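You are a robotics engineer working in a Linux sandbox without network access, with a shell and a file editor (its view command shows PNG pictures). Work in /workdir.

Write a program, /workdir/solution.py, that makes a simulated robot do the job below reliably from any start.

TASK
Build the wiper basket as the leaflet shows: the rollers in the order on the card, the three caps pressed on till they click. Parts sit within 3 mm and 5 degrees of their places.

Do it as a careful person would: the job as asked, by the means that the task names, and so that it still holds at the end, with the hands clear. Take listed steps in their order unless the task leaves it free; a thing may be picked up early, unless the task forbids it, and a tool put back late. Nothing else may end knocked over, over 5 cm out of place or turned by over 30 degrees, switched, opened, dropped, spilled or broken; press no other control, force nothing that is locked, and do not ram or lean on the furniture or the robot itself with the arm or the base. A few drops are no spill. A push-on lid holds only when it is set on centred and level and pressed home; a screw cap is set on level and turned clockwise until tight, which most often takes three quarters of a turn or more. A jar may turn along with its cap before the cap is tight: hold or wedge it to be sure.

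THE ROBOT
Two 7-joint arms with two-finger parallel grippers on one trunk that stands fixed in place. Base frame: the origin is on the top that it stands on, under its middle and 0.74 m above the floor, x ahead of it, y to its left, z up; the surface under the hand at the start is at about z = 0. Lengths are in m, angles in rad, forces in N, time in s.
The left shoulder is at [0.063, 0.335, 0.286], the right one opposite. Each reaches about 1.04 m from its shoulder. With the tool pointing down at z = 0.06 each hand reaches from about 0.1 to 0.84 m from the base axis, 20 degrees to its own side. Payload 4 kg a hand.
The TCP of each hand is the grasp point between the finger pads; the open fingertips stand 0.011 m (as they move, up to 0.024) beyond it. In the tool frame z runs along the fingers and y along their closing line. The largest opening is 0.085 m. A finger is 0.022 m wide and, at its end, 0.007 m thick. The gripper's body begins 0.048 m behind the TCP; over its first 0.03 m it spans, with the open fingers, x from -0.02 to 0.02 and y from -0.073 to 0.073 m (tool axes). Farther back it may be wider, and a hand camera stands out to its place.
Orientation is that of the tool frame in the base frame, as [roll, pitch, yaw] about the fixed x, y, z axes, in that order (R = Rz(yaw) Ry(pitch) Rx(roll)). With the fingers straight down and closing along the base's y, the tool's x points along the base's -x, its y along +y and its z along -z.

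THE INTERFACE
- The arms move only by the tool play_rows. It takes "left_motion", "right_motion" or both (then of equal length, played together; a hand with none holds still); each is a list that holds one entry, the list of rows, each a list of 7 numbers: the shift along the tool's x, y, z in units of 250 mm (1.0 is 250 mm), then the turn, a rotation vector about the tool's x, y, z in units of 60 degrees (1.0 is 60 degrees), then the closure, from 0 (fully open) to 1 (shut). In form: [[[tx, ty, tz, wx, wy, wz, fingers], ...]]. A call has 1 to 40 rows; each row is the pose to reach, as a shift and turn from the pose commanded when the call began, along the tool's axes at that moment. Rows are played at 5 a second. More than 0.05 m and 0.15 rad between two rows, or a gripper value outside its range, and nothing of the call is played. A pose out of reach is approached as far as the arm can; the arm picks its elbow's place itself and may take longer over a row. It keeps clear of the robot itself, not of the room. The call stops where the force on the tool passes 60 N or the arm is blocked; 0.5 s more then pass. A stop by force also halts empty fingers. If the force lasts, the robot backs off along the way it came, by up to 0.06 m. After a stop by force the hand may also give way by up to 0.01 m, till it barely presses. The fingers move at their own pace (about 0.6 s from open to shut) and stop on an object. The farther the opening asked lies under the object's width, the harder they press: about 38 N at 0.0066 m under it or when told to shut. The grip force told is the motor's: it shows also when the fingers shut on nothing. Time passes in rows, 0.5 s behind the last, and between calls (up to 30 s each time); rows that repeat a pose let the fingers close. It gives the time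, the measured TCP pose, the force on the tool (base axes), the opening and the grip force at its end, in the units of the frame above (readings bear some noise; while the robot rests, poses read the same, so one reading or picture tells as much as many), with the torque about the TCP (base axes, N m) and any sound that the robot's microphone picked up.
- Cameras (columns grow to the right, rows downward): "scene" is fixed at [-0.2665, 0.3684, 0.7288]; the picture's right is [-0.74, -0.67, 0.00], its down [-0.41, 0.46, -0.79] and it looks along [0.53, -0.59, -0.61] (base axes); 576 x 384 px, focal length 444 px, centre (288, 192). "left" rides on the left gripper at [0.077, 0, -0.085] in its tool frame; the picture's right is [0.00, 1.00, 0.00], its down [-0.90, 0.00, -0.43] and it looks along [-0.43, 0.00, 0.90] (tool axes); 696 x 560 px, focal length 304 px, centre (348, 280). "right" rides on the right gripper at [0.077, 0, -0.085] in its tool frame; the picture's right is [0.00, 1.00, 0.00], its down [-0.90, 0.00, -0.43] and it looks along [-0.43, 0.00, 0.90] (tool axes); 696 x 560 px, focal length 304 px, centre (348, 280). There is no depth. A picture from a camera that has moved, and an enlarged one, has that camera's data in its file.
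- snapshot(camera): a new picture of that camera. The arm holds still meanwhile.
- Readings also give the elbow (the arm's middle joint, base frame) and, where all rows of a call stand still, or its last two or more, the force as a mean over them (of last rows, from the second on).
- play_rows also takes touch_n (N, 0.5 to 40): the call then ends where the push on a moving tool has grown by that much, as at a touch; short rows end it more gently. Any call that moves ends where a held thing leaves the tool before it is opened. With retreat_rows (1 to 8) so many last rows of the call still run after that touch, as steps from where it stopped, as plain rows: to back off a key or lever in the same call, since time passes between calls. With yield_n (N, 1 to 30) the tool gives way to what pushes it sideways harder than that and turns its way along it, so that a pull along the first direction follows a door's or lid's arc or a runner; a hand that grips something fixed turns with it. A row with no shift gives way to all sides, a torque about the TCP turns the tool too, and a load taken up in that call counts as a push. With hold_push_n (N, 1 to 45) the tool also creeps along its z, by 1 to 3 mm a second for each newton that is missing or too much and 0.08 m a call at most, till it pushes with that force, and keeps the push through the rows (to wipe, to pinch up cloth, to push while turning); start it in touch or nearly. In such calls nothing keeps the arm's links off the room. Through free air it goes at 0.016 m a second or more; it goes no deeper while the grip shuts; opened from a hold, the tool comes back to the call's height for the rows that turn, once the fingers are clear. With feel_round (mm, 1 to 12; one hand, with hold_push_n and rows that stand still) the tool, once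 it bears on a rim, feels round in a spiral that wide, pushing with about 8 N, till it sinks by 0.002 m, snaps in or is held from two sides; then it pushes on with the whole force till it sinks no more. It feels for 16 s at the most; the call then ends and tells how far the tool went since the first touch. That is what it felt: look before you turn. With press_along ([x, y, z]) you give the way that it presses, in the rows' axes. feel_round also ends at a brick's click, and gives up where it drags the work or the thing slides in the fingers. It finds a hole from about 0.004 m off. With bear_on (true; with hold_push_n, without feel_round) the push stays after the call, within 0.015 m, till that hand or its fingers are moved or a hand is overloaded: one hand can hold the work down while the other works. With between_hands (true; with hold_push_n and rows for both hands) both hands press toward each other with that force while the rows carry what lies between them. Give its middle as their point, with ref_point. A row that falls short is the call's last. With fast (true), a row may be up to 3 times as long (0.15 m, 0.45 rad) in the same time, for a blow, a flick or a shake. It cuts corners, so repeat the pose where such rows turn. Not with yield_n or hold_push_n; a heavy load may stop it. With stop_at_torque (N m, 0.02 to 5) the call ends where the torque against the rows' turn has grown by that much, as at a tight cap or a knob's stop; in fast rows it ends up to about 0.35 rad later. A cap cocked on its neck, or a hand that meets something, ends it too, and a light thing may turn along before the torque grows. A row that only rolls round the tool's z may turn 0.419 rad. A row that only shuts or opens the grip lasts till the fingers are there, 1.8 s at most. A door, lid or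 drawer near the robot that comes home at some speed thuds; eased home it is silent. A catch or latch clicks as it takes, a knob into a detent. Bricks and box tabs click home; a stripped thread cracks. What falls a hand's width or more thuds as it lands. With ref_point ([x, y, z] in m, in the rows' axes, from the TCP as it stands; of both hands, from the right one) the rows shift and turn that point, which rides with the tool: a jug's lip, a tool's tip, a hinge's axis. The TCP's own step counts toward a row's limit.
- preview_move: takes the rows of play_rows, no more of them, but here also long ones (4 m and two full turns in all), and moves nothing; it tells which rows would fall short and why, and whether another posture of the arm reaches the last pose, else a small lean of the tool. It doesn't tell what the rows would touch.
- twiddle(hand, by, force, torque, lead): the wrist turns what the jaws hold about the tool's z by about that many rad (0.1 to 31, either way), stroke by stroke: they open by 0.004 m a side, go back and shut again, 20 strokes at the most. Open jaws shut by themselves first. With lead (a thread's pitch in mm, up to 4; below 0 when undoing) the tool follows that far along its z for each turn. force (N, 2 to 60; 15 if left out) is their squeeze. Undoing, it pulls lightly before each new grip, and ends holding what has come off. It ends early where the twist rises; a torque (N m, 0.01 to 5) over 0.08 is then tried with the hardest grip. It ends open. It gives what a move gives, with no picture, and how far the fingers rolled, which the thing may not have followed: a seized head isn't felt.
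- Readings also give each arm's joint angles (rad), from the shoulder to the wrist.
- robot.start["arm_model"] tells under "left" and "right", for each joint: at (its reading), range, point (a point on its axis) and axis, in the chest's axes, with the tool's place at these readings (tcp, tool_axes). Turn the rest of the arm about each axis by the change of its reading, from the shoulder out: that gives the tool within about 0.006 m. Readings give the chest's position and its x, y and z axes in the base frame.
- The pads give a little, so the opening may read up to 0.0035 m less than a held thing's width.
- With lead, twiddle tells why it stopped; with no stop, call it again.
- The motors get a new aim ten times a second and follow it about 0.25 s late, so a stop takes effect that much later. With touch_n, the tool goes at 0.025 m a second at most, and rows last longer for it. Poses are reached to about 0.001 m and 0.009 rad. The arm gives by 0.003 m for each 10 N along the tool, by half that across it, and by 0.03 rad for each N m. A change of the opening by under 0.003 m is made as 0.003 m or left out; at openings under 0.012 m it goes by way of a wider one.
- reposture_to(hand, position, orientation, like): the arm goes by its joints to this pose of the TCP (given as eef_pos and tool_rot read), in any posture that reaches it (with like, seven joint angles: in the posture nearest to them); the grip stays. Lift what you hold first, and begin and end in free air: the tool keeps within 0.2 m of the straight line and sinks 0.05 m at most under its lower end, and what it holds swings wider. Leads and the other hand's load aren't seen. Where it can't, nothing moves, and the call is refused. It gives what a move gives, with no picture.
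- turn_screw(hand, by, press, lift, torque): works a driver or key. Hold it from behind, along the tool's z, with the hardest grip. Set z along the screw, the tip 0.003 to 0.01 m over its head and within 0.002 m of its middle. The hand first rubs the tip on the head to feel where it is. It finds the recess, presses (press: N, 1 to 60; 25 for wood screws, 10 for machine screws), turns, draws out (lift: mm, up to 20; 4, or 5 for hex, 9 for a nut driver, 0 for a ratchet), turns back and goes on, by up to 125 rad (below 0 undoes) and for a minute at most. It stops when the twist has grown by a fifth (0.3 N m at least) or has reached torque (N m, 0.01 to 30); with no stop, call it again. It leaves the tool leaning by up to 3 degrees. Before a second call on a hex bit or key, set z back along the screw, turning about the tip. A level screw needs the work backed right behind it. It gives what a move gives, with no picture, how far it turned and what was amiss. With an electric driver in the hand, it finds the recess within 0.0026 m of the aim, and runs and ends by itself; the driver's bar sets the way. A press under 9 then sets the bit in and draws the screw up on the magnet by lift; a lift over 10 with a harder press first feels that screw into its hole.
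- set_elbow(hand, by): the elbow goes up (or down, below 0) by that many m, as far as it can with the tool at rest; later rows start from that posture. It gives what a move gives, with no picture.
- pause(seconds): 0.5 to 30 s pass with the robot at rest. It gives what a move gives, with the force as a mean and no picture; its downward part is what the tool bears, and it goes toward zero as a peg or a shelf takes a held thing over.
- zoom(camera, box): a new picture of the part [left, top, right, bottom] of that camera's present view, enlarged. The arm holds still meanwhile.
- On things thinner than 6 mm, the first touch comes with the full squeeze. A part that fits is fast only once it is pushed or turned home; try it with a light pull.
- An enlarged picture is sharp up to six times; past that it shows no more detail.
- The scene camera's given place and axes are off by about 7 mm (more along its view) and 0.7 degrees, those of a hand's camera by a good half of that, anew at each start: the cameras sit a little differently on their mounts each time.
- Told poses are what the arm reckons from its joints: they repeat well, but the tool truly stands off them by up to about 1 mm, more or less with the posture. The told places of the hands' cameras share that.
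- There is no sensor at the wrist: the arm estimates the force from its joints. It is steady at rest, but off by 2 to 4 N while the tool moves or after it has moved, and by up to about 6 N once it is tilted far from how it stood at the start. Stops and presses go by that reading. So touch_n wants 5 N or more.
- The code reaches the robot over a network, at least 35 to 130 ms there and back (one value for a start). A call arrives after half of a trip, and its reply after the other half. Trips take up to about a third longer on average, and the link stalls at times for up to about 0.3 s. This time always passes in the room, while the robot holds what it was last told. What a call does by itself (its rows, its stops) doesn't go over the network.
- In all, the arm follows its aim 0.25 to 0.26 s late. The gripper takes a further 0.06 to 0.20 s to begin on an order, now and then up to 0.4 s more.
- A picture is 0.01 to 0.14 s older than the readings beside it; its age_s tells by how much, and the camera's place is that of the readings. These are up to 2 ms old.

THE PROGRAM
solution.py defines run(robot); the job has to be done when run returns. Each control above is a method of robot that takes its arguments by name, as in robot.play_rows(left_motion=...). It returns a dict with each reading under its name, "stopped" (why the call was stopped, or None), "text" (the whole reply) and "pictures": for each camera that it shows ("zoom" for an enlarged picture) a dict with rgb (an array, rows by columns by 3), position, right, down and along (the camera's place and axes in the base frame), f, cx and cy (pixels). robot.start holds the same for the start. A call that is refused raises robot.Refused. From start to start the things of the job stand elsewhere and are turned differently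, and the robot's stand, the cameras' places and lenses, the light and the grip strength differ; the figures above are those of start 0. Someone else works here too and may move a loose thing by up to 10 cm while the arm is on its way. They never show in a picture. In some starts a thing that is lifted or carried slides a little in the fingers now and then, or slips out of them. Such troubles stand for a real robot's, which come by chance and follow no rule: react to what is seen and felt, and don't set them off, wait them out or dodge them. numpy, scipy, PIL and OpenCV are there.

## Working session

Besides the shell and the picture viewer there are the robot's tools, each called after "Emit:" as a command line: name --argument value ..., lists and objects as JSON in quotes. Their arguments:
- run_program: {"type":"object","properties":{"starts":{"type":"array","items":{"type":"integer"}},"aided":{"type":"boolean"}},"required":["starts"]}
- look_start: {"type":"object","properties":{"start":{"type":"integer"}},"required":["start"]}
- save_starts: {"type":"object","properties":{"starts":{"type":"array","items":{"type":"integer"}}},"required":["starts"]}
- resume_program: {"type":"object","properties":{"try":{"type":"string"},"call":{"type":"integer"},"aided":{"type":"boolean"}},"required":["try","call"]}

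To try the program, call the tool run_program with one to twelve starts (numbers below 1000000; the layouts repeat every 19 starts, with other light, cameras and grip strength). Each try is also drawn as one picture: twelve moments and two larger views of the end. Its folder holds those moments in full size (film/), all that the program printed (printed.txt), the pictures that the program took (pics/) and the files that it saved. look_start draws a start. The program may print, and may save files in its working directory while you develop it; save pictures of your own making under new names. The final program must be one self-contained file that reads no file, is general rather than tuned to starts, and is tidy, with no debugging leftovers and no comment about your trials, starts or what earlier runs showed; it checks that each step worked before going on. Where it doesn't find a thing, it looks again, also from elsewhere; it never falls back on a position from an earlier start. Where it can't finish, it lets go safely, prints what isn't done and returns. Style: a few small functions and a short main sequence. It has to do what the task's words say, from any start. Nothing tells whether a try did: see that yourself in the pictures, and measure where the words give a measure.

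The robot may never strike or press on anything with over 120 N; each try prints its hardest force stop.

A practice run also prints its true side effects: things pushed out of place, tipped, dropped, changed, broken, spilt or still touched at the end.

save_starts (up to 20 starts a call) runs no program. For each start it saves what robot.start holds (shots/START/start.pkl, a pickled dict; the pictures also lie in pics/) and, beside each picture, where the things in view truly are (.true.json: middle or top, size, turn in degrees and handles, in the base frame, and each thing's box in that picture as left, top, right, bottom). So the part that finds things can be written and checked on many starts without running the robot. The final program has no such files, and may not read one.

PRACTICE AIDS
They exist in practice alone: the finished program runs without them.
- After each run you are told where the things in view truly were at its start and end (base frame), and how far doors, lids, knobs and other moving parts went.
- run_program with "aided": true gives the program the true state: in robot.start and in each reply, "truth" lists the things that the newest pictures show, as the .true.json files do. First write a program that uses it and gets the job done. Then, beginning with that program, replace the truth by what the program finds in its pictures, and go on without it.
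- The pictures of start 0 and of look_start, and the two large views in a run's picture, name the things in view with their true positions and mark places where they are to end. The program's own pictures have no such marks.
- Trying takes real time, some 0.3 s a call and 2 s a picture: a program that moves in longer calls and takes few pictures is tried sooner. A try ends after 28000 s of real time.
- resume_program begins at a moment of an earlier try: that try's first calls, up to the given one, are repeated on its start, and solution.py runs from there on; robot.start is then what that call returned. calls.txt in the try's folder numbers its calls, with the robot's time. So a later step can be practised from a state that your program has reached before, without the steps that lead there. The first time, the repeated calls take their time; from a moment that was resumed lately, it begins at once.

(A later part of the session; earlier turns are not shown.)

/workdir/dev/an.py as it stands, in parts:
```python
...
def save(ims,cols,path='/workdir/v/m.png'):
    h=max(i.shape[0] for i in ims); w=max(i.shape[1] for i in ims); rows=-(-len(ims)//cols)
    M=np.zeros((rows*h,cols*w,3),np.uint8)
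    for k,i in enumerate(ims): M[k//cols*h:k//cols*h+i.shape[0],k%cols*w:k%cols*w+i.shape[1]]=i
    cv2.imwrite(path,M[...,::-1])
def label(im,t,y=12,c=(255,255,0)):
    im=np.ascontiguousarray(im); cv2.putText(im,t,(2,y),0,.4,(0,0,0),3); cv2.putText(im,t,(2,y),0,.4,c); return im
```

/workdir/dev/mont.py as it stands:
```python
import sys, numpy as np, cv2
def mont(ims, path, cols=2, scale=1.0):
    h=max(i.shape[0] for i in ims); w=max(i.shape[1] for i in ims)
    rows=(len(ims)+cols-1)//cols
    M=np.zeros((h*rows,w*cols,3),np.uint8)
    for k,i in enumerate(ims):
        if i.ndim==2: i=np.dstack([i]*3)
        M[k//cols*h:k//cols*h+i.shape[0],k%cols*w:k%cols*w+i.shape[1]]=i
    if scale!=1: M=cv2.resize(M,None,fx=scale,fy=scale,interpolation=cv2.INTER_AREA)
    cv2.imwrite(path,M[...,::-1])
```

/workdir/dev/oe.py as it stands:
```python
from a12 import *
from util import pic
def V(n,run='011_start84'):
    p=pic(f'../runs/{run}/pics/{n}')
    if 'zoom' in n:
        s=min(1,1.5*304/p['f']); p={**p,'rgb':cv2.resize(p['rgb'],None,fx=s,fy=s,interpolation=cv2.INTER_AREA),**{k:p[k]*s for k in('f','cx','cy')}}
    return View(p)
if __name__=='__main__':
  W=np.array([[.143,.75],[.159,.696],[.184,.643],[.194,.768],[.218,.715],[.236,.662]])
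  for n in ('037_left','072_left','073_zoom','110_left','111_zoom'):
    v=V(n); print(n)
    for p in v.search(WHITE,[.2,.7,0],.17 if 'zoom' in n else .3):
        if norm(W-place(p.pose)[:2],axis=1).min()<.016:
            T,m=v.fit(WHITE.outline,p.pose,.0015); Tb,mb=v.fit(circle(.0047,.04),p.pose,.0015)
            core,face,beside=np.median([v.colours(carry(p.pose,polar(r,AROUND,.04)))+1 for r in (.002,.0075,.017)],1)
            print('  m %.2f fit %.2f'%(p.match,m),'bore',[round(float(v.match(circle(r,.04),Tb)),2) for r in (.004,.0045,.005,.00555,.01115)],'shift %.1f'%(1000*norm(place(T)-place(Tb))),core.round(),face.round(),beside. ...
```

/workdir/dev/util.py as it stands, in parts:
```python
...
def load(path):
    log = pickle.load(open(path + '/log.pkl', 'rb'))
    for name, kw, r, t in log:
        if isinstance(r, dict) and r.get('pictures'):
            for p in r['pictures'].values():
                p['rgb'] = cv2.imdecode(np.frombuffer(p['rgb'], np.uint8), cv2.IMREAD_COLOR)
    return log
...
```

```bash
cd /workdir/dev; cat src/g_job.py wrap.py; cat ed.py build.sh show.sh
```

```text
# ---------------------------------------------------------------- handling

def confirm(arm, bench, part, close):
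    """Measures a loose part anew from above."""
    kind, unsure = part.kind, 0.0015 if close else 0.003
    view = arm.close_up(place(part.pose), 0.08)
    part.pose, part.match = view.fit(kind.outline, part.pose, unsure, depth=0.003 * (kind in (RING, SPIDER)),
                                     yaw=0.04 * (kind.details is not None))
    note('confirm', kind.name, close, place(part.pose), yaw_of(part.pose), part.match)
    if not (part.match > (0.33 if kind.rims else 0.2) if close else looks_right(view, part)):
        raise Trouble(f'the {kind.name} is not where it was')


def pick(arm, bench, part):
    """Takes hold of a loose part."""
    kind, gape = part.kind, part.kind.width + (0.006 if part.kind is RING else 0.011)
    arm.grip(FULL_OPENING, wait=False)
    grasp = kind.grasps[go_above(arm, bench, part.pose @ kind.grasps, gape, part.pose, kind.tolls)]
    confirm(arm, bench, part, close=False)
    arm.grip(gape, wait=False)
    arm.move(lifted(part.pose @ grasp))
    confirm(arm, bench, part, close=True)
    arm.move(raised(part.pose @ grasp, 0.03))
    if arm.play(part.pose @ grasp, touch_n=10):
        if norm(place(arm.tool) - place(part.pose @ grasp)) > 0.008:
            raise Trouble(f'something is in the way of the {kind.name}')
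        arm.move(raised(arm.tool, 0.001))
    arm.grip(0)
    note('gripped', arm.opening, arm.force)
    if abs(arm.opening - kind.width + 0.0005) > 0.003:
        arm.grip(gape)
        raise Trouble(f'the fingers missed the {kind.name}')
    arm.held = Part(kind, inv(arm.tool) @ part.pose)


def set_down(arm, bench):
    """Sets the held part on a bare spot of the table, and a fallen one on its foot."""
    kind, tool = arm.held.kind, inv(arm.held.pose) if arm.held.kind in UPRIGHT else TUMBLED
    spots = place(bench.base) + [(x, y, 0) for x in np.arange(-0.2, 0.1, 0.04) for y in np.arange(-0.4, 0.41, 0.04)]
    patch = np.concatenate([polar(radius, AROUND, 0.003) for radius in (0.015, 0.035, 0.055)])
    crowding = bench.hazard(spots[:, None] + patch) + 3 * norm(spots - place(arm.tool), axis=1)
    goals = (spun(AROUND[::2], spots[np.argsort(crowding)[:16], None]) @ tool).reshape(-1, 4, 4)
    goal = goals[go_above(arm, bench, goals, kind.width + 0.011, tolls=np.repeat(np.sort(crowding)[:16], 12))]
    arm.move(lifted(goal), raised(goal, 0.03))
    arm.play(raised(goal, -0.008), touch_n=8)
    note('set down', place(goal), place(arm.tool) - place(goal), arm.force)
    arm.grip(kind.width + 0.02)


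def aim(arm, bench, held, entry):
    """Hovers beside the rods and sees both them and the held part. Returns the entry as measured."""
    kind, goal = held.kind, raised(entry, 0.012) @ inv(held.pose)
    back = goal[:3, 0] * [1, 1, 0]
    arm.move(pose(-0.025 * back / norm(back)) @ goal)
    view, turned = arm.view(), kind.details is not None
    outline = np.concatenate([circle(0.007, 0.017), circle(0.009, 0.015)] if kind is CAP else
                             [kind.outline] if turned else [kind.outline, circle(0.00455, 0.001)])
    unsure = np.array([0.001, 0.002, 0.02 * turned, 0.02 * (kind is not CAP)])
    firm, slid = (view.fit(outline, arm.tool @ held.pose, *(scale * unsure), rounds=25) for scale in (1, 4))
    found, match = slid if slid[1] > firm[1] + 0.1 else firm
    base, seen = view.fit(np.concatenate([BASE.outline, ROD_TIPS, ROD_TIPS]), bench.base, 0.0006)
    change = inv(arm.tool @ held.pose) @ found
    note('aim', match, (1000 * place(change)).round(1), np.degrees(rotvec_of(change)).round(1), 'base', seen, (1000 * (place(base) - place(bench.base)))[:2].round(2), arm.opening, 'fits', firm[1], slid[1])
    if match < 0.35:
        raise Trouble(f'the {kind.name} sits badly in the fingers')
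    held.pose = inv(arm.tool) @ found
    return base @ inv(bench.base) @ entry


def put(arm, bench, seat):
    """Threads the held part onto its rod or rods, lowers it to its seat and lets go."""
    held, kind = arm.held, arm.held.kind
    seats = seat @ spun(AROUND if kind.details is None else THIRDS)
    short = 0.058 - (seat @ inv(held.pose) @ pose([0, 0, PINCH]))[2, 3]    # lower down the rod would meet the camera
    short *= short > 0.004
    arm.rise()
    seat = seats[go_above(arm, bench, raised(seats, short) @ inv(held.pose), kind.width + 0.008, seat)]
    entry = aim(arm, bench, held, raised(seat, ROD_TOP - seat[2, 3]))
    lowest = raised(entry, seat[2, 3] - ROD_TOP + (short or -0.006)) @ inv(held.pose)

    def foot():
        return (arm.tool @ held.pose)[2, 3]

    arm.move(raised(entry, 0.004) @ inv(held.pose))
    touched = arm.play(lowest, touch_n=12)
    note('lowered', (1000 * (place(arm.tool @ held.pose) - place(seat))).round(1), short, bool(touched))
    if arm.held and foot() > seat[2, 3] + short + 0.005:
        arm.push(10, feel_round=3)
        note('felt', (1000 * (place(arm.tool @ held.pose) - place(seat))).round(1))
        touched = arm.play(pose((place(arm.tool) - place(lowest)) * [1, 1, 0]) @ lowest, touch_n=15)
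        note('lowered', (1000 * (place(arm.tool @ held.pose) - place(seat))).round(1), short, bool(touched))
    if foot() > (seat[2, 3] + short + 0.005 if arm.held else ROD_TOP - 0.005):
        raise Trouble(f'the {kind.name} did not go down to its seat')
    felt = touched and arm.held
    arm.grip(kind.width + 0.008)
    with suppress(Trouble):
        arm.rise()
    if not felt:
        match = arm.close_up(place(seat), 0.08).fit(kind.outline, seat, 0.0007)[1]
        note('seated', match)
        if match < 0.25:
            raise Trouble(f'the {kind.name} is not to be seen on its seat')
    bench.built.append(Part(kind, seat))


def mount(arm, bench, kind, seat):
    """Brings one part to its seat. One that lay on its side or will not go on is set down and taken anew."""
    arm.heard, tries = '', 0
    for _ in range(14):
        part = None if arm.held else find_loose(arm, bench, kind)
        try:
            if part:
                try:
                    pick(arm, bench, part)
                finally:
                    bench.loose.remove(part)
            tries = 1 if part else tries + 1
            if arm.held.kind is kind and tries <= 2:
                return put(arm, bench, seat)
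            set_down(arm, bench)
        except Trouble as trouble:
            note('TROUBLE', str(trouble)[:100])
            if str(trouble) != SLIPPED:
                bench.failed.append(bench.chosen)
        if not arm.held:
            spot = place(arm.tool @ pose([0, 0, PINCH])) * [1, 1, 0]
            with suppress(Trouble):
                arm.rise()
                arm.grip(FULL_OPENING, wait=False)
                survey(arm, bench, spot, kind)
    raise Trouble(f'the next {kind.name} could not be put in place')


def press(arm, bench, seat):
    """Presses a cap home with the closed fingertips, harder and harder until it clicks."""
    goals = raised(seat, CAP.height) @ spun(AROUND, [0, 0, 0.0245 - PINCH]) @ leaning(0)
    arm.grip(0, wait=False)
    goal = goals[go_above(arm, bench, goals, 0.0, seat)]
    arm.move(raised(goal, 0.01))
    arm.play(raised(goal, -0.006), touch_n=6)
    for force in (30, 45, 45):
        arm.push(force)
        note('press', force, (1000 * (place(arm.tool) - place(goal))).round(1), arm.force, arm.heard)
        if 'snap' in arm.heard:
            break
    else:
        arm.play(*(raised(goal, -depth) for depth in np.arange(0.002, 0.017, 0.002)))    # the arm gives: about 55 N
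        note('press hard', arm.force, arm.heard)
    arm.rise()
    return 'snap' in arm.heard


# ---------------------------------------------------------------- the job

def steps(rods, order, base):
    """The parts and their seats, in the leaflet's order."""
    def tier(first, foot):
        for level in (0, 1):
            for rod, rollers in zip(rods, order):
                yield rollers[first + level], raised(rod, foot + level * rollers[first].height)

    return [*tier(0, FIRST_SEAT), (RING, raised(base, 0.080)), *tier(2, 0.086), (SPIDER, raised(base, 0.146)),
            *((CAP, raised(rod, 0.152)) for rod in rods)]


def build(arm, bench):
    rods = calibrate(arm, bench)
    for aside in (0.27, 0, -0.3):
        survey(arm, bench, place(bench.base) + [-0.08, aside, 0], yaws=radians(np.arange(-30, 31, 15)))
    order = read_card(arm, bench)
    note([[k.name[0] for k in r] for r in order], [place(r).round(3) for r in rods])
    for kind, seat in steps(rods, order, bench.base):
        mount(arm, bench, kind, seat)
        if kind is CAP and not press(arm, bench, seat):
            print('Not done: a cap is on its rod but was not heard to click.')
    note('DONE')


def run(robot):
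    arms, bench = [Arm(robot, side) for side in ('left', 'right')], Bench()
    try:
        bench.base = find_base(arms, bench)
        arms.sort(key=lambda arm: norm(arm.chain.foot - place(bench.base)))
        arms[1].park()
        build(arms[0], bench)
    except (Trouble, robot.Refused) as trouble:
        print(f'Not done: {trouble}. Only the first {len(bench.built)} of the 17 parts are on the base.')
    with suppress(Trouble):
        if arms[0].held:
            set_down(arms[0], bench)
        arms[0].park()

import pickle as _pk, time as _tm, traceback as _tb
class _Log:
    def __init__(s, robot):
        s._r, s.start, s.Refused, s.log = robot, robot.start, robot.Refused, []
        s.inject, s.fuse, s.had = 'truth' in robot.start, None, False
        s.rng = np.random.default_rng(int(robot.start['pictures']['left']['rgb'].sum())); s.left = 5
        s.log.append(('start', {}, s._strip(robot.start), 0))
    def _drop(s, kw):
        key = next(k for k in kw if k.endswith('_motion')); rows = np.array(kw[key][0]); side = key[:-7]
        if s.fuse is not None and (len(kw) > 1 or rows[0, 6] < 1): s.fuse = None
        if s.fuse is not None:
            if s.fuse < len(rows):
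                rows = np.r_[rows[:s.fuse + 1], rows[[s.fuse] * 3]]; rows[max(0, s.fuse - 1):, 6] = 0.3; s.fuse = None
                s._r.play_rows(**{key: [rows.tolist()]}); s._r.pause(seconds=1)
                r = s._r.play_rows(**{key: [[[0] * 6 + [1]]]}); note('INJECTED', r[side + '_eef_pos']); return r
            s.fuse -= len(rows)
        r = s._r.play_rows(**kw); has = rows[-1, 6] == 1 and r[side + '_opening'] > 0.01
        if has and not s.had and s.left and s.rng.random() < (0.45 if r[side + '_opening'] < 0.022 else 0.22):
            s.fuse = int(s.rng.integers(2, 14)); s.left -= 1
        s.had = has
        return r
    def _strip(s, r):
        r = dict(r)
        if r.get('pictures'):
            r['pictures'] = {k: {**p, 'rgb': cv2.imencode('.png', p['rgb'])[1].tobytes()} for k, p in r['pictures'].items()}
        return r
    def __getattr__(s, name):
        def call(**kw):
            t = _tm.time()
            try: r = s._drop(kw) if name == 'play_rows' and s.inject else getattr(s._r, name)(**kw)
            except s.Refused as e:
                s.log.append((name, kw, str(e), _tm.time() - t)); note('refused', name, e); raise
            s.log.append((name, kw, s._strip(r), _tm.time() - t))
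            if (r.get('stopped') and 'as much as was asked' not in r['stopped']) or r.get('heard'): note('  EVENT', name, r.get('t'), r.get('heard', ''), str(r.get('stopped'))[:100])
            return r
        return call
_run = run
def run(robot):
    global _ROBOT
    _ROBOT = r = _Log(robot); t = _tm.time()
    try: _run(r)
    except Exception as e: note(_tb.format_exc()); print('EXC', repr(e)[:100])
    _pk.dump(r.log, open('log.pkl', 'wb'))
    open('notes.txt', 'w').write('\n'.join(_NOTES) + '\n')
    print('done', any('DONE' in n for n in _NOTES), 'injected', sum('INJECTED' in n for n in _NOTES), 'set down', sum('set down' in n for n in _NOTES), 'troubles', sum('TROUBLE' in n for n in _NOTES), 'real', round(_tm.time() - t), 'in calls', round(sum(l[3] for l in r.log)), 'pics', sum(l[0] in ('snapshot', 'zoom') for l in r.log))
_NOTES = []
def note(*a):
    _NOTES.append(' '.join(map(str, [f'[{len(_ROBOT.log) - 1}]', *[np.round(x, 4) if isinstance(x, (np.ndarray, float, np.floating)) else x for x in a]])))
np.set_printoptions(suppress=True, linewidth=200)
def sub(f,a,b):
    s=open(f).read(); assert s.count(a)==1,(f,a,s.count(a)); open(f,'w').write(s.replace(a,b))
def span(f,a,b,new):
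    s=open(f).read(); i=s.index(a); j=s.index(b,i) if b else len(s); open(f,'w').write(s[:i]+new+s[j:])
#!/bin/sh
cd /workdir/dev && cat src/*.py wrap.py > ../solution.py && python3 -m py_compile ../solution.py && wc -l ../solution.py
#!/bin/bash
awk -v a=$2 -v b=$3 '{i=substr($1,2)+0} i>=a && i<=b && $2!="drift"' /workdir/runs/$1/notes.txt | sed -E 's/(plan [0-9]+)[0-9.]* ([0-9]+).*/\1 \2/; s/ +/ /g' | cut -c1-${4:-150}
```

```bash
cd /workdir/dev; cat an.py a12.py; echo ----; cat pl.py; echo ----; cat fl8.py; echo ---; cat oe2.py; ls; ls ../runs | tr '\n' ' '
```

```text
from tv import *
import re
def notes(run): return open(run+'/notes.txt').read().split('\n')
def nums(s): return np.array([float(x) for x in re.findall(r'-?\d+\.?\d*(?:e-?\d+)?',s)])
def corr_of(run):
    for n in notes(run):
        if 'calibration' in n:
            x=nums(n.split('calibration')[1])[:9]; return pose(x[:3],x[3:6]), spun(x[6],[*x[7:],0])
def idx(n): return int(n[1:n.index(']')])
def save(ims,cols,path='/workdir/v/m.png'):
    h=max(i.shape[0] for i in ims); w=max(i.shape[1] for i in ims); rows=-(-len(ims)//cols)
    M=np.zeros((rows*h,cols*w,3),np.uint8)
    for k,i in enumerate(ims): M[k//cols*h:k//cols*h+i.shape[0],k%cols*w:k%cols*w+i.shape[1]]=i
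    cv2.imwrite(path,M[...,::-1])
def label(im,t,y=12,c=(255,255,0)):
    im=np.ascontiguousarray(im); cv2.putText(im,t,(2,y),0,.4,(0,0,0),3); cv2.putText(im,t,(2,y),0,.4,c); return im
from an import *
def cu(log,i,corr=np.eye(4)):
    p=log[i][2]["pictures"]["zoom"]; w=log[0][2]["pictures"][log[i][1]["camera"]]; step=max(1,p["f"]/w["f"]/1.5)
    q={**p,'rgb':cv2.resize(p['rgb'],None,fx=1/step,fy=1/step,interpolation=cv2.INTER_AREA),**{k:p[k]/step for k in('f','cx','cy')}}
    v=View(q,corr); s=log[i][1]['camera']; v.tool,v.r=state(log,i,s)
    for b in hand_blocks(v.r[s+'_opening'])[:5]: v.hide(carry(v.tool,b))
    return v
if __name__=='__main__':
  ims=[]
  for run in sorted(glob.glob('../runs/010*')):
    log=load(run)
    for n in notes(run):
        if ' hover ' in n:
            v=cu(log,idx(n)); x=nums(n.split('[',2)[2]); ims.append(label(label(crop(v,x[:3],55,170),f'{run[-2:]}:{idx(n)} y{x[3]:.0f} t{x[4]:.0f}'),f'z{x[2]}',165))
  save(ims,8)
----
from a12 import *
class R:
    Refused=Exception
    def __init__(s,log): s.start=log[0][2]
def bench_at(run,upto):
    log=load(run); N=notes(run); corr,base=corr_of(run); b=Bench(); b.base=base
    b.sheets=next(nums(n.split('card')[1])[0] for n in N[::-1] if ' card ' in n)-0.016
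    ci=next(idx(n) for n in N if 'calibration' in n)
    ids=[i for i in range(1,ci+1) if log[i][0]=='snapshot' and log[i-1][0]!='snapshot']+[idx(n) for n in N if ' loose ' in n and idx(n)<upto]
    side=log[ids[-1]][1]['camera']
    b.views=[view_at(log,i,corr) for i in ids if log[i][0]=='snapshot' and log[i][1]['camera']==side]
    arm=Arm(R(log),side); arm.read(next(e[2] for e in log[upto::-1] if 'left_eef_pos' in e[2]))
    return log,b,arm
if __name__=='__main__':
    log,b,arm=bench_at('../runs/009_start63',308)
    b.built=[Part(WHITE,raised(b.base@pose(polar(ROD_CIRCLE,a)),.106)) for a in THIRDS]+[Part(RING,raised(b.base,.08)),Part(SPIDER,raised(b.base,.146))]
    print(place(b.base),np.degrees(yaw_of(b.base)),b.sheets)
    T=pose([.4568,.2424,0]); goals=T@CAP.grasps; P=hand_points(.029)
    for c,k,q in sorted(plans(arm,b,goals,.029,T,CAP.tolls),key=lambda x:x[1]):
        p=carry(goals[k],P); x,y,z=p.T; room=min((np.maximum(np.hypot(x-a,y-bb)-r,z-t)).min() for a,bb,r,t in b.posts(T))
        foot=np.c_[x+.015-z*np.tan(CARD_LEAN),y,0*z]; d=(foot[:,0]-b.sheets)*(z<.29)*b.unseen(foot[None].astype(np.float32))[0]
        print(k,'yaw',k%24*15,'cost %.1f'%c,'haz %.1f'%b.hazard(p[None],T)[0],'awk %.1f'%arm.chain.awkwardness(q[None])[0],'room %.0f'%(1000*room),'depth %.0f n %d'%(1000*d.max(),(d>0).sum()))
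----
from fl4 import *
def one(c):
    v=mk(c); out=[]; b=Bench(); b.base=c['base']
    v.hide(carry(b.base,np.r_[PLATE,polar(.057,AROUND,ROD_TOP)]))
    if not any(tk(t) in FK for t in c['T']) and c['k']%2: return []
    ce=v.at_height(np.array([v.clear.shape[::-1]])/2,0)[0]; reach={'zoom':.15,'hover':.06}[c['mode']]
    b.notice(v,ce,reach,UPRIGHT+WHITE.fallen+BLACK.fallen+CAP.fallen); hit=[]
    for p in b.loose:
        if p.kind in UPRIGHT: continue
        d,t=min(((norm(np.array(t['centre'][:2])-place(p.pose)[:2]),t) for t in c['T']),key=lambda x:x[0],default=(1,None))
        lab='true' if d<.009 and tk(t) is p.kind else 'false'
        if lab=='true': hit.append(t['centre'])
        P=place(p.pose)+[0,0,p.kind.height]; h=int(v.f*.025/norm(P-place(v.camera))); im=crop(v,P,h,110)
        q=(v.project(carry(p.pose,np.array([[.014,0,p.kind.height],[.022,0,p.kind.height]])))-v.project(P))*55/h+55
        cv2.line(im,*[tuple(x) for x in q.round().astype(int)],(255,0,0),2)
        out.append((p.kind.name,lab,label(im,f"{c['k']}{c['mode'][0]} {lab[0]} {p.kind.name[7:9]} {p.match:.2f}")))
    for t in c['T']:
        if tk(t) in FK and t['centre'] not in hit and v.shows(t['centre']+polar(.02,AROUND)).min()>.5:
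            out.append((tk(t).name,'missed',label(crop(v,t['centre'],int(v.f*.025/norm(t['centre']-place(v.camera))),110),f"{c['k']}{c['mode'][0]} missed")))
    return out
if __name__=='__main__':
    from multiprocessing import Pool
    cv2.setNumThreads(1); C=pickle.load(open('flc.pkl','rb'))
    for k,c in enumerate(C): c['k']=k
    D=sum(Pool(2).map(one,C,1),[])
    from collections import Counter
    print(sorted(Counter(d[:2] for d in D).items()))
    save([d[2] for d in sorted(D,key=lambda d:(d[1],d[0])) if d[1]!='true' or d[0]=='fallen cap'],11)
---
from oe import *
W=np.array([[.236,.28],[.23,.224],[.232,.165],[.29,.277],[.291,.218],[.287,.162]])
for n in ('040_left','068_zoom'):
    v=V(n); print(n)
    for p in list(v.search(BLACK,[.25,.22,0],.17 if 'zoom' in n else .3)):
        if norm(W-place(p.pose)[:2],axis=1).min()<.016:
            core,face,beside=np.median([v.colours(carry(p.pose,polar(r,AROUND,.02)))+1 for r in (.002,.0075,.017)],1)
            print('  m %.2f'%(p.match),core.round(),face.round(),beside.round(),looks_right(v,p))
def stats(rgb):
    h=rgb[-60:,290:410].reshape(-1,3).astype(float).mean(0); r,g,b=rgb.reshape(-1,3).astype(float).T
    return h, (rgb.min(2)>250).mean(), np.median(g)
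out=[]
for f in sorted(glob.glob('../shots/*/start.pkl'),key=lambda f:int(f.split('/')[2])):
    s=pickle.load(open(f,'rb'))
    for side in ('left','right'):
        h,sat,med=stats(s['pictures'][side]['rgb']); out.append((int(f.split('/')[2]),side[0],*h,sat,med))
A=np.array([o[2:] for o in out]); print(len(A))
for name,x in (('hand lum',A[:,1]),('r-b',(A[:,0]-A[:,2])/A[:,1]),('2g-r-b',(2*A[:,1]-A[:,0]-A[:,2])/A[:,1]),('sat',A[:,3]),('median',A[:,4])):
    o=np.argsort(x); print(name,np.percentile(x,[0,5,50,95,100]).round(2),[out[k][:2] for k in o[:3]],[out[k][:2] for k in o[-3:]])
for n in ('000_left','040_left','072_left'): print(stats(cv2.imread(f'../runs/011_start84/pics/{n}.png')[...,::-1]))
a1.py
a10.py
a11.py
a12.py
a2.py
a3.py
a4.py
a5.py
a6.py
a7.py
a8.py
a9.py
an.py
bases.pkl
build.sh
cal0_left.pkl
drop.py
ds.pkl
ds.py
ds2.py
ds3.py
ds4.py
e1.py
e2.py
e3.py
e4.py
ed.py
fl.out
fl.pkl
fl.py
fl2.py
fl3.py
fl4.py
fl5.pkl
fl5.py
fl6.pkl
fl6.py
fl7.py
fl8.py
flc.pkl
kin0.py
lib0.py
mock.py
mont.py
oe.py
oe2.py
pl.py
prof.py
rows.pkl
show.sh
src
src_009
t.py
t2.py
tt.py
tv.py
util.py
vis0.py
wb.py
wrap.py
002_start0 003_start0 004_start0 005_start0 006_start19 006_start20 006_start21 006_start22 006_start23 006_start24 006_start25 006_start26 006_start27 006_start28 007_start0 008_start38 008_start39 008_start40 008_start41 008_start42 008_start43 008_start44 008_start45 008_start46 008_start47 008_start48 008_start49 009_start50 009_start51 009_start52 009_start53 009_start54 009_start55 009_start56 009_start61 009_start63 009_start65 009_start67 009_start68 010_start38 010_start40 010_start44 010_start49 010_start52 010_start53 010_start61 010_start67 011_start76 011_start77 011_start78 011_start79 011_start80 011_start81 011_start82 011_start83 011_start84 011_start85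 011_start86 011_start87 
```

```bash
cd /workdir/dev; cat tv.py; echo ---; cat oe.py; echo ---; cat wb.py; echo ---; cat fl4.py; echo ---; cat ds4.py; ls -la *.pkl; ls ../shots | wc -l; ls ../shots/100; cat mock.py | head -50
```

```text
from util import *
exec(lib())
import time
np.set_printoptions(suppress=True, linewidth=200, precision=3)
names={'white roller':'long white roller','black roller':'short black roller','cap':'blue retaining cap','middle ring':'middle ring','spider':'drive spider'}
def views(run):
    log=load(run); out=[]; last={}
    for n,k,r,t in log:
        if isinstance(r,dict) and 'left_eef_pos' in r: last=r
        if n=='snapshot' and k['camera']!='scene':
            s=k['camera']; v=View(r['pictures'][s])
            T=pose(last[s+'_eef_pos'],Rotation.from_euler('xyz',last[s+'_tool_rot']).as_rotvec())
            for b in hand_blocks(last[s+'_opening'])[:5]: v.hide(carry(T,b))
            v.tool=T; out.append(v)
    return out
def draw(v,outline,T,im,c=(255,0,0),k=1):
    for p in v.project(carry(T,outline[:,0])): cv2.circle(im,tuple(np.round((p+0.5)*k-0.5).astype(int)),0 if k<2 else 1,c,-1)
if __name__=='__main__':
  for L in range(10):
    vs=views(f'../runs/006_start{19+L}'); row=[]
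    for v in vs:
        t=time.time()
        f=v.search(BASE,[0.3,v.tool[1,3]],0.4,4)
        f=sorted(f,key=lambda x:-x[1])
        if not f: row.append('none'); continue
        T,m=v.fit(BASE.outline,f[0][0],0.003,0.008,0.03,0.01)
        row.append('(%.3f %.3f %.3f y%4.0f m%.2f>%.2f n%.2f)'%(*place(T),np.degrees(yaw_of(T)),f[0][1],m,f[1][1] if len(f)>1 else 0))
    print(L,' '.join(row),'%.1f'%(time.time()-t))

def state(log,i,s):
    r=next(e[2] for e in log[i::-1] if isinstance(e[2],dict) and s+'_eef_pos' in e[2])
    return pose(r[s+'_eef_pos'],Rotation.from_euler('xyz',r[s+'_tool_rot']).as_rotvec()), r
def view_at(log,i,corr=np.eye(4)):
    n,k,r,t=log[i]; s=k['camera']; v=View(list(r['pictures'].values())[0],corr); v.tool,v.r=state(log,i,s)
    for b in hand_blocks(v.r[s+'_opening'])[:5]: v.hide(carry(v.tool,b))
    return v
def crop(v,point,half,size=300):
    c=v.project(np.array(point)); return cv2.resize(cv2.getRectSubPix(v.rgb,(2*half,2*half),tuple(map(float,c))),(size,size),interpolation=cv2.INTER_CUBIC).clip(0,255).astype(np.uint8)
---
from a12 import *
from util import pic
def V(n,run='011_start84'):
    p=pic(f'../runs/{run}/pics/{n}')
    if 'zoom' in n:
        s=min(1,1.5*304/p['f']); p={**p,'rgb':cv2.resize(p['rgb'],None,fx=s,fy=s,interpolation=cv2.INTER_AREA),**{k:p[k]*s for k in('f','cx','cy')}}
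    return View(p)
if __name__=='__main__':
  W=np.array([[.143,.75],[.159,.696],[.184,.643],[.194,.768],[.218,.715],[.236,.662]])
  for n in ('037_left','072_left','073_zoom','110_left','111_zoom'):
    v=V(n); print(n)
    for p in v.search(WHITE,[.2,.7,0],.17 if 'zoom' in n else .3):
        if norm(W-place(p.pose)[:2],axis=1).min()<.016:
            T,m=v.fit(WHITE.outline,p.pose,.0015); Tb,mb=v.fit(circle(.0047,.04),p.pose,.0015)
            core,face,beside=np.median([v.colours(carry(p.pose,polar(r,AROUND,.04)))+1 for r in (.002,.0075,.017)],1)
            print('  m %.2f fit %.2f'%(p.match,m),'bore',[round(float(v.match(circle(r,.04),Tb)),2) for r in (.004,.0045,.005,.00555,.01115)],'shift %.1f'%(1000*norm(place(T)-place(Tb))),core.round(),face.round(),beside.round(),looks_right(v,p))
---
from a12 import *
from util import scatter
def ch(c): c=np.asarray(c,float); return np.array([(c[0]-c[2])/c[1],(2*c[1]-c[0]-c[2])/c[1],c[1]])
def one(run):
    try:
        log=load(run); N=notes(run); corr,base=corr_of(run)
    except Exception: return None
    F={'black':[],'white':[]}; tab=[]; hand=[]; ring=[]
    for n in N:
        w=n.split()
        if len(w)>4 and w[1]=='confirm' and w[2] in F and 'False' in n and float(w[-1])>.5:
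            i=idx(n); v=cu(log,i,corr) if log[i][0]=='zoom' else view_at(log,i,corr); x=nums(n.split('False')[1])
            F[w[2]].append(np.median(v.colours(x[:3]+polar(.0075,AROUND,.02 if w[2]=='black' else .04)),0))
    ci=next(idx(n) for n in N if 'calibration' in n)
    for i in range(1,ci):
        if log[i][0]=='snapshot' and log[i][1]['camera']==log[ci][1].get('camera',log[i][1]['camera']):
            v=view_at(log,i,corr); tab.append(np.median(v.rgb[v.bare>0],0)); hand.append(np.median(v.rgb[-60:,290:410].reshape(-1,3),0))
            ring.append(np.median(v.colours(carry(base,polar(.063,THIRDS+pi,.028)[:,None]+polar(.007,AROUND)).reshape(-1,3)),0))
    if not F['black']: return None
    return run[-10:],np.array([ch(c) for c in F['black']]),np.array([ch(c) for c in F['white']]),ch(np.median(tab,0)),ch(np.median(hand,0)),ch(np.median(ring,0))
from multiprocessing import Pool
R=[r for r in Pool(2).map(one,sorted(glob.glob('../runs/00[89]_start*')+glob.glob('../runs/01[01]_start*'))) if r]
ims=[]
for k,nm in ((0,'warm'),(1,'green')):
    for j,ref in ((3,'table'),(4,'hand'),(5,'clamp')):
        ims.append(scatter([(np.concatenate([[r[j][k]]*len(r[1]) for r in R]),np.concatenate([r[1][:,k] for r in R]),(0,0,0)),(np.concatenate([[r[j][k]]*len(r[2]) for r in R if len(r[2])]),np.concatenate([r[2][:,k] for r in R if len(r[2])]),(255,0,0))],f'{nm}: {ref} / roller'))
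save(ims,3); print(len(R))
---
from fl import *
def cases():
    out=[]
    for run in sorted(glob.glob('../runs/010_start*')):
        log=load(run); N=notes(run); corr,base=corr_of(run)
        sheets=next(nums(n.split('card')[1])[0] for n in N[::-1] if ' card ' in n)-0.016
        for n in N:
            if not n.startswith('[') or n.split()[1] not in ('after','hover'): continue
            i=idx(n); j,mode=(i+2,'zoom') if 'after' in n else (i,'hover')
            v=cu(log,j,corr); T={tuple(t['centre']):t for t in log[j][2]['truth']+(log[j-1][2].get('truth') or []) if 'centre' in t}
            out.append(dict(s=run[-2:],i=j,mode=mode,pic=dict(rgb=v.rgb.astype(np.uint8),camera=v.camera,f=v.f,centre=v.centre,clear=v.clear.astype(np.uint8)),T=list(T.values()),base=base,sheets=sheets))
    return out
def mk(c):
    v=View.__new__(View); v.__dict__.update(c['pic']); v.rgb=v.rgb.astype(np.float32); v.clear=v.clear.astype(np.float32); return v
if __name__=='__main__':
    pickle.dump(cases(),open('flc.pkl','wb'))
    for d in pickle.load(open('fl.pkl','rb')):
        if d['mode']!='wide' and d['lab']!='false' and d['kind']!='upended cap':
            t=d['t']
            if d['lab']=='missed': print(d['kind'][7:12],d['mode'],d['s'],d['i'],'MISSED',t['tilt']); continue
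            e=inv(d['pose'])@np.r_[t['centre'],1]
            if d['mode']=='hover': print(d['kind'][7:12],d['mode'],d['s'],d['i'],'m%.2f'%d['match'],(1000*e[:3]).round(1),'tilt',t['tilt'],'yaw %.0f %.0f'%(np.degrees(yaw_of(d['pose'])),t['yaw']))
---
from an import *
from collections import Counter
D=pickle.load(open('ds.pkl','rb'))
class V:
    def __init__(s,d): s.d=d; s.k=iter((0,3,5))
    def colours(s,p): return s.d['cols'][next(s.k)]
K={k.name:k for k in (WHITE,BLACK,CAP)}
ok=lambda d: bool(looks_right(V(d),Part(K[d['kind']],pose(d['pos']),d['match'])))
R=[d for d in D if (d['mode']=='survey' or d['off']<25)]
print(sorted(Counter((d['kind'][0],d['mode'][0],d['lab'],ok(d)) for d in R if ok(d) or d['lab']=='true').items()))
bad=[d for d in R if ok(d)!=(d['lab']=='true') and d['lab']!='other:s']
seen=set(); ims=[]
for d in bad:
    key=(d['s'],d['kind'],*np.round(d['pos'][:2]/0.03))
    if key in seen: continue
    seen.add(key)
    ims.append(label(cv2.resize(d['im'],(110,110)),f"{d['s']}{d['kind'][0]}{d['mode'][0]} {d['lab'][:1]}{d['lab'][6:]} {d['match']:.2f}"))
print(len(ims)); save(ims[:72],12)
-rw-r--r-- 1 agent agent      1186 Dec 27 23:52 bases.pkl
-rw-r--r-- 1 agent agent       196 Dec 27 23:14 cal0_left.pkl
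-rw-r--r-- 1 agent agent 252511896 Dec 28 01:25 ds.pkl
-rw-r--r-- 1 agent agent 135595872 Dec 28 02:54 fl.pkl
-rw-r--r-- 1 agent agent   1240606 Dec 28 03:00 fl5.pkl
-rw-r--r-- 1 agent agent   1551627 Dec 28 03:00 fl6.pkl
-rw-r--r-- 1 agent agent  27323180 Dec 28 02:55 flc.pkl
-rw-r--r-- 1 agent agent   4094792 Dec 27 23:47 rows.pkl
39
pics
start.pkl
# kinematic stand-in: replays no pictures, only checks that travel/plan code runs
from tv import *
def note(*a): print(*a)
class R:
    Refused=RuntimeError
    def __init__(s,L):
        s.start=pickle.load(open(f'../shots/{L}/start.pkl','rb')); s.state=dict(s.start); s.ch={k:Chain(s.start,k) for k in('left','right')}
    def play_rows(s,**k):
        side='left' if 'left_motion' in k else 'right'; rows=np.array(k[side+'_motion'][0])
        d=np.diff(np.r_[np.zeros((1,7)),rows],axis=0); assert norm(d[:,:3],axis=1).max()*.25<.05 and norm(d[:,3:6],axis=1).max()*pi/3<.15
        T=pose(s.state[side+'_eef_pos'],Rotation.from_euler('xyz',s.state[side+'_tool_rot']).as_rotvec()); q=np.array([s.state[side+'_joint angles']])
        for r in rows:
            G=T@pose(r[:3]*.25,r[3:6]*pi/3); q,ok=s.ch[side].inverse(G[None],q,10)
        s.state.update({side+'_eef_pos':place(G),side+'_tool_rot':Rotation.from_matrix(G[:3,:3]).as_euler('xyz'),side+'_joint angles':q[0],'stopped':None}); print('rows',len(rows),ok); return s.state
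    def preview_move(s,**k): return {'text':''}
    def reposture_to(s,**k): print('reposture'); s.state[k['hand']+'_joint angles']=k['like']; return s.state
r=R(0); arms=[Arm(r,s) for s in ('left','right')]; b=Bench()
import tv; tv.note=note
b.base=find_base(arms,b); arms[0].park(); a=arms[1]
for g in ([.23,-.29,.004],[.22,.06,.004]):
    G=pose(g)@WHITE.grasps; i=go_above(a,b,G,.035); a.move(lifted(G[i]),G[i]); a.push(10,feel_round=3)
```

Emit:
save_starts --starts '[120,121,122,123,124,125,126,127,128,129,130,131,132,133,134,135,136,137,138,139]'

```text
shots/120: start.pkl, pics/000_scene.true.json, pics/000_right.true.json, pics/000_left.true.json
shots/121: start.pkl, pics/000_scene.true.json, pics/000_right.true.json, pics/000_left.true.json
shots/122: start.pkl, pics/000_scene.true.json, pics/000_right.true.json, pics/000_left.true.json
shots/123: start.pkl, pics/000_scene.true.json, pics/000_right.true.json, pics/000_left.true.json
shots/124: start.pkl, pics/000_scene.true.json, pics/000_right.true.json, pics/000_left.true.json
shots/125: start.pkl, pics/000_scene.true.json, pics/000_right.true.json, pics/000_left.true.json
shots/126: start.pkl, pics/000_scene.true.json, pics/000_right.true.json, pics/000_left.true.json
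shots/127: start.pkl, pics/000_scene.true.json, pics/000_right.true.json, pics/000_left.true.json
shots/128: start.pkl, pics/000_scene.true.json, pics/000_right.true.json, pics/000_left.true.json
shots/129: start.pkl, pics/000_scene.true.json, pics/000_right.true.json, pics/000_left.true.json
shots/130: start.pkl, pics/000_scene.true.json, pics/000_right.true.json, pics/000_left.true.json
shots/131: start.pkl, pics/000_scene.true.json, pics/000_right.true.json, pics/000_left.true.json
shots/132: start.pkl, pics/000_scene.true.json, pics/000_right.true.json, pics/000_left.true.json
shots/133: start.pkl, pics/000_scene.true.json, pics/000_right.true.json, pics/000_left.true.json
shots/134: start.pkl, pics/000_scene.true.json, pics/000_right.true.json, pics/000_left.true.json
shots/135: start.pkl, pics/000_scene.true.json, pics/000_right.true.json, pics/000_left.true.json
shots/136: start.pkl, pics/000_scene.true.json, pics/000_right.true.json, pics/000_left.true.json
shots/137: start.pkl, pics/000_scene.true.json, pics/000_right.true.json, pics/000_left.true.json
shots/138: start.pkl, pics/000_scene.true.json, pics/000_right.true.json, pics/000_left.true.json
shots/139: start.pkl, pics/000_scene.true.json, pics/000_right.true.json, pics/000_left.true.json
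```

Emit:
save_starts --starts '[140,141,142,143,144,145,146,147,148,149,150,151,152,153,154,155,156,157,158,159]'

```text
shots/140: start.pkl, pics/000_scene.true.json, pics/000_right.true.json, pics/000_left.true.json
shots/141: start.pkl, pics/000_scene.true.json, pics/000_right.true.json, pics/000_left.true.json
shots/142: start.pkl, pics/000_scene.true.json, pics/000_right.true.json, pics/000_left.true.json
shots/143: start.pkl, pics/000_scene.true.json, pics/000_right.true.json, pics/000_left.true.json
shots/144: start.pkl, pics/000_scene.true.json, pics/000_right.true.json, pics/000_left.true.json
shots/145: start.pkl, pics/000_scene.true.json, pics/000_right.true.json, pics/000_left.true.json
shots/146: start.pkl, pics/000_scene.true.json, pics/000_right.true.json, pics/000_left.true.json
shots/147: start.pkl, pics/000_scene.true.json, pics/000_right.true.json, pics/000_left.true.json
shots/148: start.pkl, pics/000_scene.true.json, pics/000_right.true.json, pics/000_left.true.json
shots/149: start.pkl, pics/000_scene.true.json, pics/000_right.true.json, pics/000_left.true.json
shots/150: start.pkl, pics/000_scene.true.json, pics/000_right.true.json, pics/000_left.true.json
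shots/151: start.pkl, pics/000_scene.true.json, pics/000_right.true.json, pics/000_left.true.json
shots/152: start.pkl, pics/000_scene.true.json, pics/000_right.true.json, pics/000_left.true.json
shots/153: start.pkl, pics/000_scene.true.json, pics/000_right.true.json, pics/000_left.true.json
shots/154: start.pkl, pics/000_scene.true.json, pics/000_right.true.json, pics/000_left.true.json
shots/155: start.pkl, pics/000_scene.true.json, pics/000_right.true.json, pics/000_left.true.json
shots/156: start.pkl, pics/000_scene.true.json, pics/000_right.true.json, pics/000_left.true.json
shots/157: start.pkl, pics/000_scene.true.json, pics/000_right.true.json, pics/000_left.true.json
shots/158: start.pkl, pics/000_scene.true.json, pics/000_right.true.json, pics/000_left.true.json
shots/159: start.pkl, pics/000_scene.true.json, pics/000_right.true.json, pics/000_left.true.json
```

Emit:
save_starts --starts '[160,161,162,163,164,165,166,167,168,169,170,171,172,173,174,175,176,177,178,84]'

```text
shots/160: start.pkl, pics/000_scene.true.json, pics/000_right.true.json, pics/000_left.true.json
shots/161: start.pkl, pics/000_scene.true.json, pics/000_right.true.json, pics/000_left.true.json
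shots/162: start.pkl, pics/000_scene.true.json, pics/000_right.true.json, pics/000_left.true.json
shots/163: start.pkl, pics/000_scene.true.json, pics/000_right.true.json, pics/000_left.true.json
shots/164: start.pkl, pics/000_scene.true.json, pics/000_right.true.json, pics/000_left.true.json
shots/165: start.pkl, pics/000_scene.true.json, pics/000_right.true.json, pics/000_left.true.json
shots/166: start.pkl, pics/000_scene.true.json, pics/000_right.true.json, pics/000_left.true.json
shots/167: start.pkl, pics/000_scene.true.json, pics/000_right.true.json, pics/000_left.true.json
shots/168: start.pkl, pics/000_scene.true.json, pics/000_right.true.json, pics/000_left.true.json
shots/169: start.pkl, pics/000_scene.true.json, pics/000_right.true.json, pics/000_left.true.json
shots/170: start.pkl, pics/000_scene.true.json, pics/000_right.true.json, pics/000_left.true.json
shots/171: start.pkl, pics/000_scene.true.json, pics/000_right.true.json, pics/000_left.true.json
shots/172: start.pkl, pics/000_scene.true.json, pics/000_right.true.json, pics/000_left.true.json
shots/173: start.pkl, pics/000_scene.true.json, pics/000_right.true.json, pics/000_left.true.json
shots/174: start.pkl, pics/000_scene.true.json, pics/000_right.true.json, pics/000_left.true.json
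shots/175: start.pkl, pics/000_scene.true.json, pics/000_right.true.json, pics/000_left.true.json
shots/176: start.pkl, pics/000_scene.true.json, pics/000_right.true.json, pics/000_left.true.json
shots/177: start.pkl, pics/000_scene.true.json, pics/000_right.true.json, pics/000_left.true.json
shots/178: start.pkl, pics/000_scene.true.json, pics/000_right.true.json, pics/000_left.true.json
shots/84: start.pkl, pics/000_scene.true.json, pics/000_right.true.json, pics/000_left.true.json
```

```bash
cd /workdir/dev; cat > cast.py <<'E'
from a12 import *
from util import scatter
out=[]
for f in sorted(glob.glob('../shots/*/start.pkl'),key=lambda f:int(f.split('/')[2])):
    s=pickle.load(open(f,'rb')); n=int(f.split('/')[2])
    for side in ('left','right'):
        rgb=s['pictures'][side]['rgb'].astype(np.float32); sm=cv2.GaussianBlur(rgb,(0,0),1); r,g,b=np.moveaxis(sm,-1,0)
        ex=(2*g-r-b)/(g+20); u=np.percentile(ex,70); m=abs(ex-u)<.04
        t=np.median(sm[m],0); sharp=np.percentile(abs(cv2.Laplacian(sm.mean(2),-1)),99.5); grain=np.median(abs(rgb-sm)[m])
        out.append((n,side=='right',u,m.mean(),(t[0]-t[2])/t[1],t[1],(rgb.min(2)>250).mean(),sharp,grain,np.median(np.append(ex[ex>.07],.15))))
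A=np.array(out); pickle.dump(A,open('cast.pkl','wb')); print(len(A))
for k,nm in list(enumerate('n side excess share warm lum sat sharp grain usual'.split()))[2:]:
    o=np.argsort(A[:,k]); f=lambda I:' '.join('%d%s'%(A[i,0],'lr'[int(A[i,1])]) for i in I)
    print(nm,np.percentile(A[:,k],[0,2,10,50,90,98,100]).round(2),'lo',f(o[:6]),'hi',f(o[::-1][:6]))
E
python3 cast.py
```

```text
198
excess [0.03 0.05 0.08 0.16 0.2  0.21 0.24] lo 178l 113l 132l 114l 174l 137l hi 112l 125l 112r 162l 127r 142r
share [0.04 0.05 0.08 0.17 0.29 0.37 0.5 ] lo 153l 18r 152r 110l 157l 117r hi 121l 137l 7l 155l 136l 144l
warm [-0.22 -0.18 -0.11 -0.01  0.16  0.23  0.29] lo 168l 114r 16l 177r 16r 11l hi 102l 118l 159l 145l 139l 14l
lum [ 22.81  27.54  34.54 140.1  167.78 186.1  238.49] lo 176l 14l 169r 109l 6l 107l hi 147l 161r 84l 176r 8r 106l
sat [0.   0.   0.   0.01 0.05 0.11 0.18] lo 0l 2l 7l 12r 12l 10r hi 106l 133l 145l 176r 84l 166l
sharp [21.06 25.24 28.17 39.8  48.89 52.32 57.24] lo 175r 138r 18l 154r 134r 2r hi 172l 173l 1l 136r 109r 153l
grain [0.43 0.46 0.56 0.81 1.35 1.54 1.75] lo 150l 107l 6l 163l 10l 176l hi 0r 121r 177l 157l 153l 155l
usual [0.12 0.16 0.18 0.2  0.22 0.23 0.24] lo 168l 177r 14r 84l 113l 132l hi 161l 127r 101l 142r 139l 12l
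```

```bash
cd /workdir/dev; sed -i 's/u=np.percentile(ex,70); m=abs(ex-u)<.04/ok=(ex>.07)\&(g>70); u=np.median(ex[ok]); m=(abs(ex-u)<.03)\&ok/' cast.py; python3 cast.py; cat > c2.py <<'E'
from a12 import *
ims=[]
for t in '168l 177r 14r 84l 113l 132l 161l 127r 106l 133l 145l 176r'.split():
    s=pickle.load(open(f'../shots/{t[:-1]}/start.pkl','rb')); ims.append(label(cv2.resize(s['pictures']['left' if t[-1]=='l' else 'right']['rgb'],(348,280),interpolation=cv2.INTER_AREA),t))
save(ims,4)
E
python3 c2.py
```

```text
198
excess [0.12 0.17 0.18 0.21 0.23 0.24 0.25] lo 177r 84l 113l 132l 178l 103r hi 102l 112l 127r 109l 123l 139l
share [0.05 0.12 0.15 0.19 0.25 0.27 0.3 ] lo 168l 178l 7l 137l 132l 175l hi 131l 11l 144l 162l 158r 125l
warm [-0.23 -0.2  -0.13 -0.04  0.02  0.08  0.14] lo 114r 120l 168l 16l 177r 16r hi 84l 124l 147l 142r 155l 161l
lum [ 99.82 111.54 121.51 138.95 162.92 176.21 189.12] lo 18l 174l 111l 134l 105l 164l hi 161r 84l 176r 106l 8r 124r
sat [0.   0.   0.   0.01 0.05 0.11 0.18] lo 0l 2l 7l 12r 12l 10r hi 106l 133l 145l 176r 84l 166l
sharp [21.06 25.24 28.17 39.8  48.89 52.32 57.24] lo 175r 138r 18l 154r 134r 2r hi 172l 173l 1l 136r 109r 153l
grain [0.4  0.43 0.5  0.71 1.13 1.27 1.4 ] lo 107l 2l 150l 165r 163l 10l hi 0r 168l 125r 120r 124r 121r
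usual [0.12 0.16 0.18 0.2  0.22 0.23 0.24] lo 168l 177r 14r 84l 113l 132l hi 161l 127r 101l 142r 139l 12l
```

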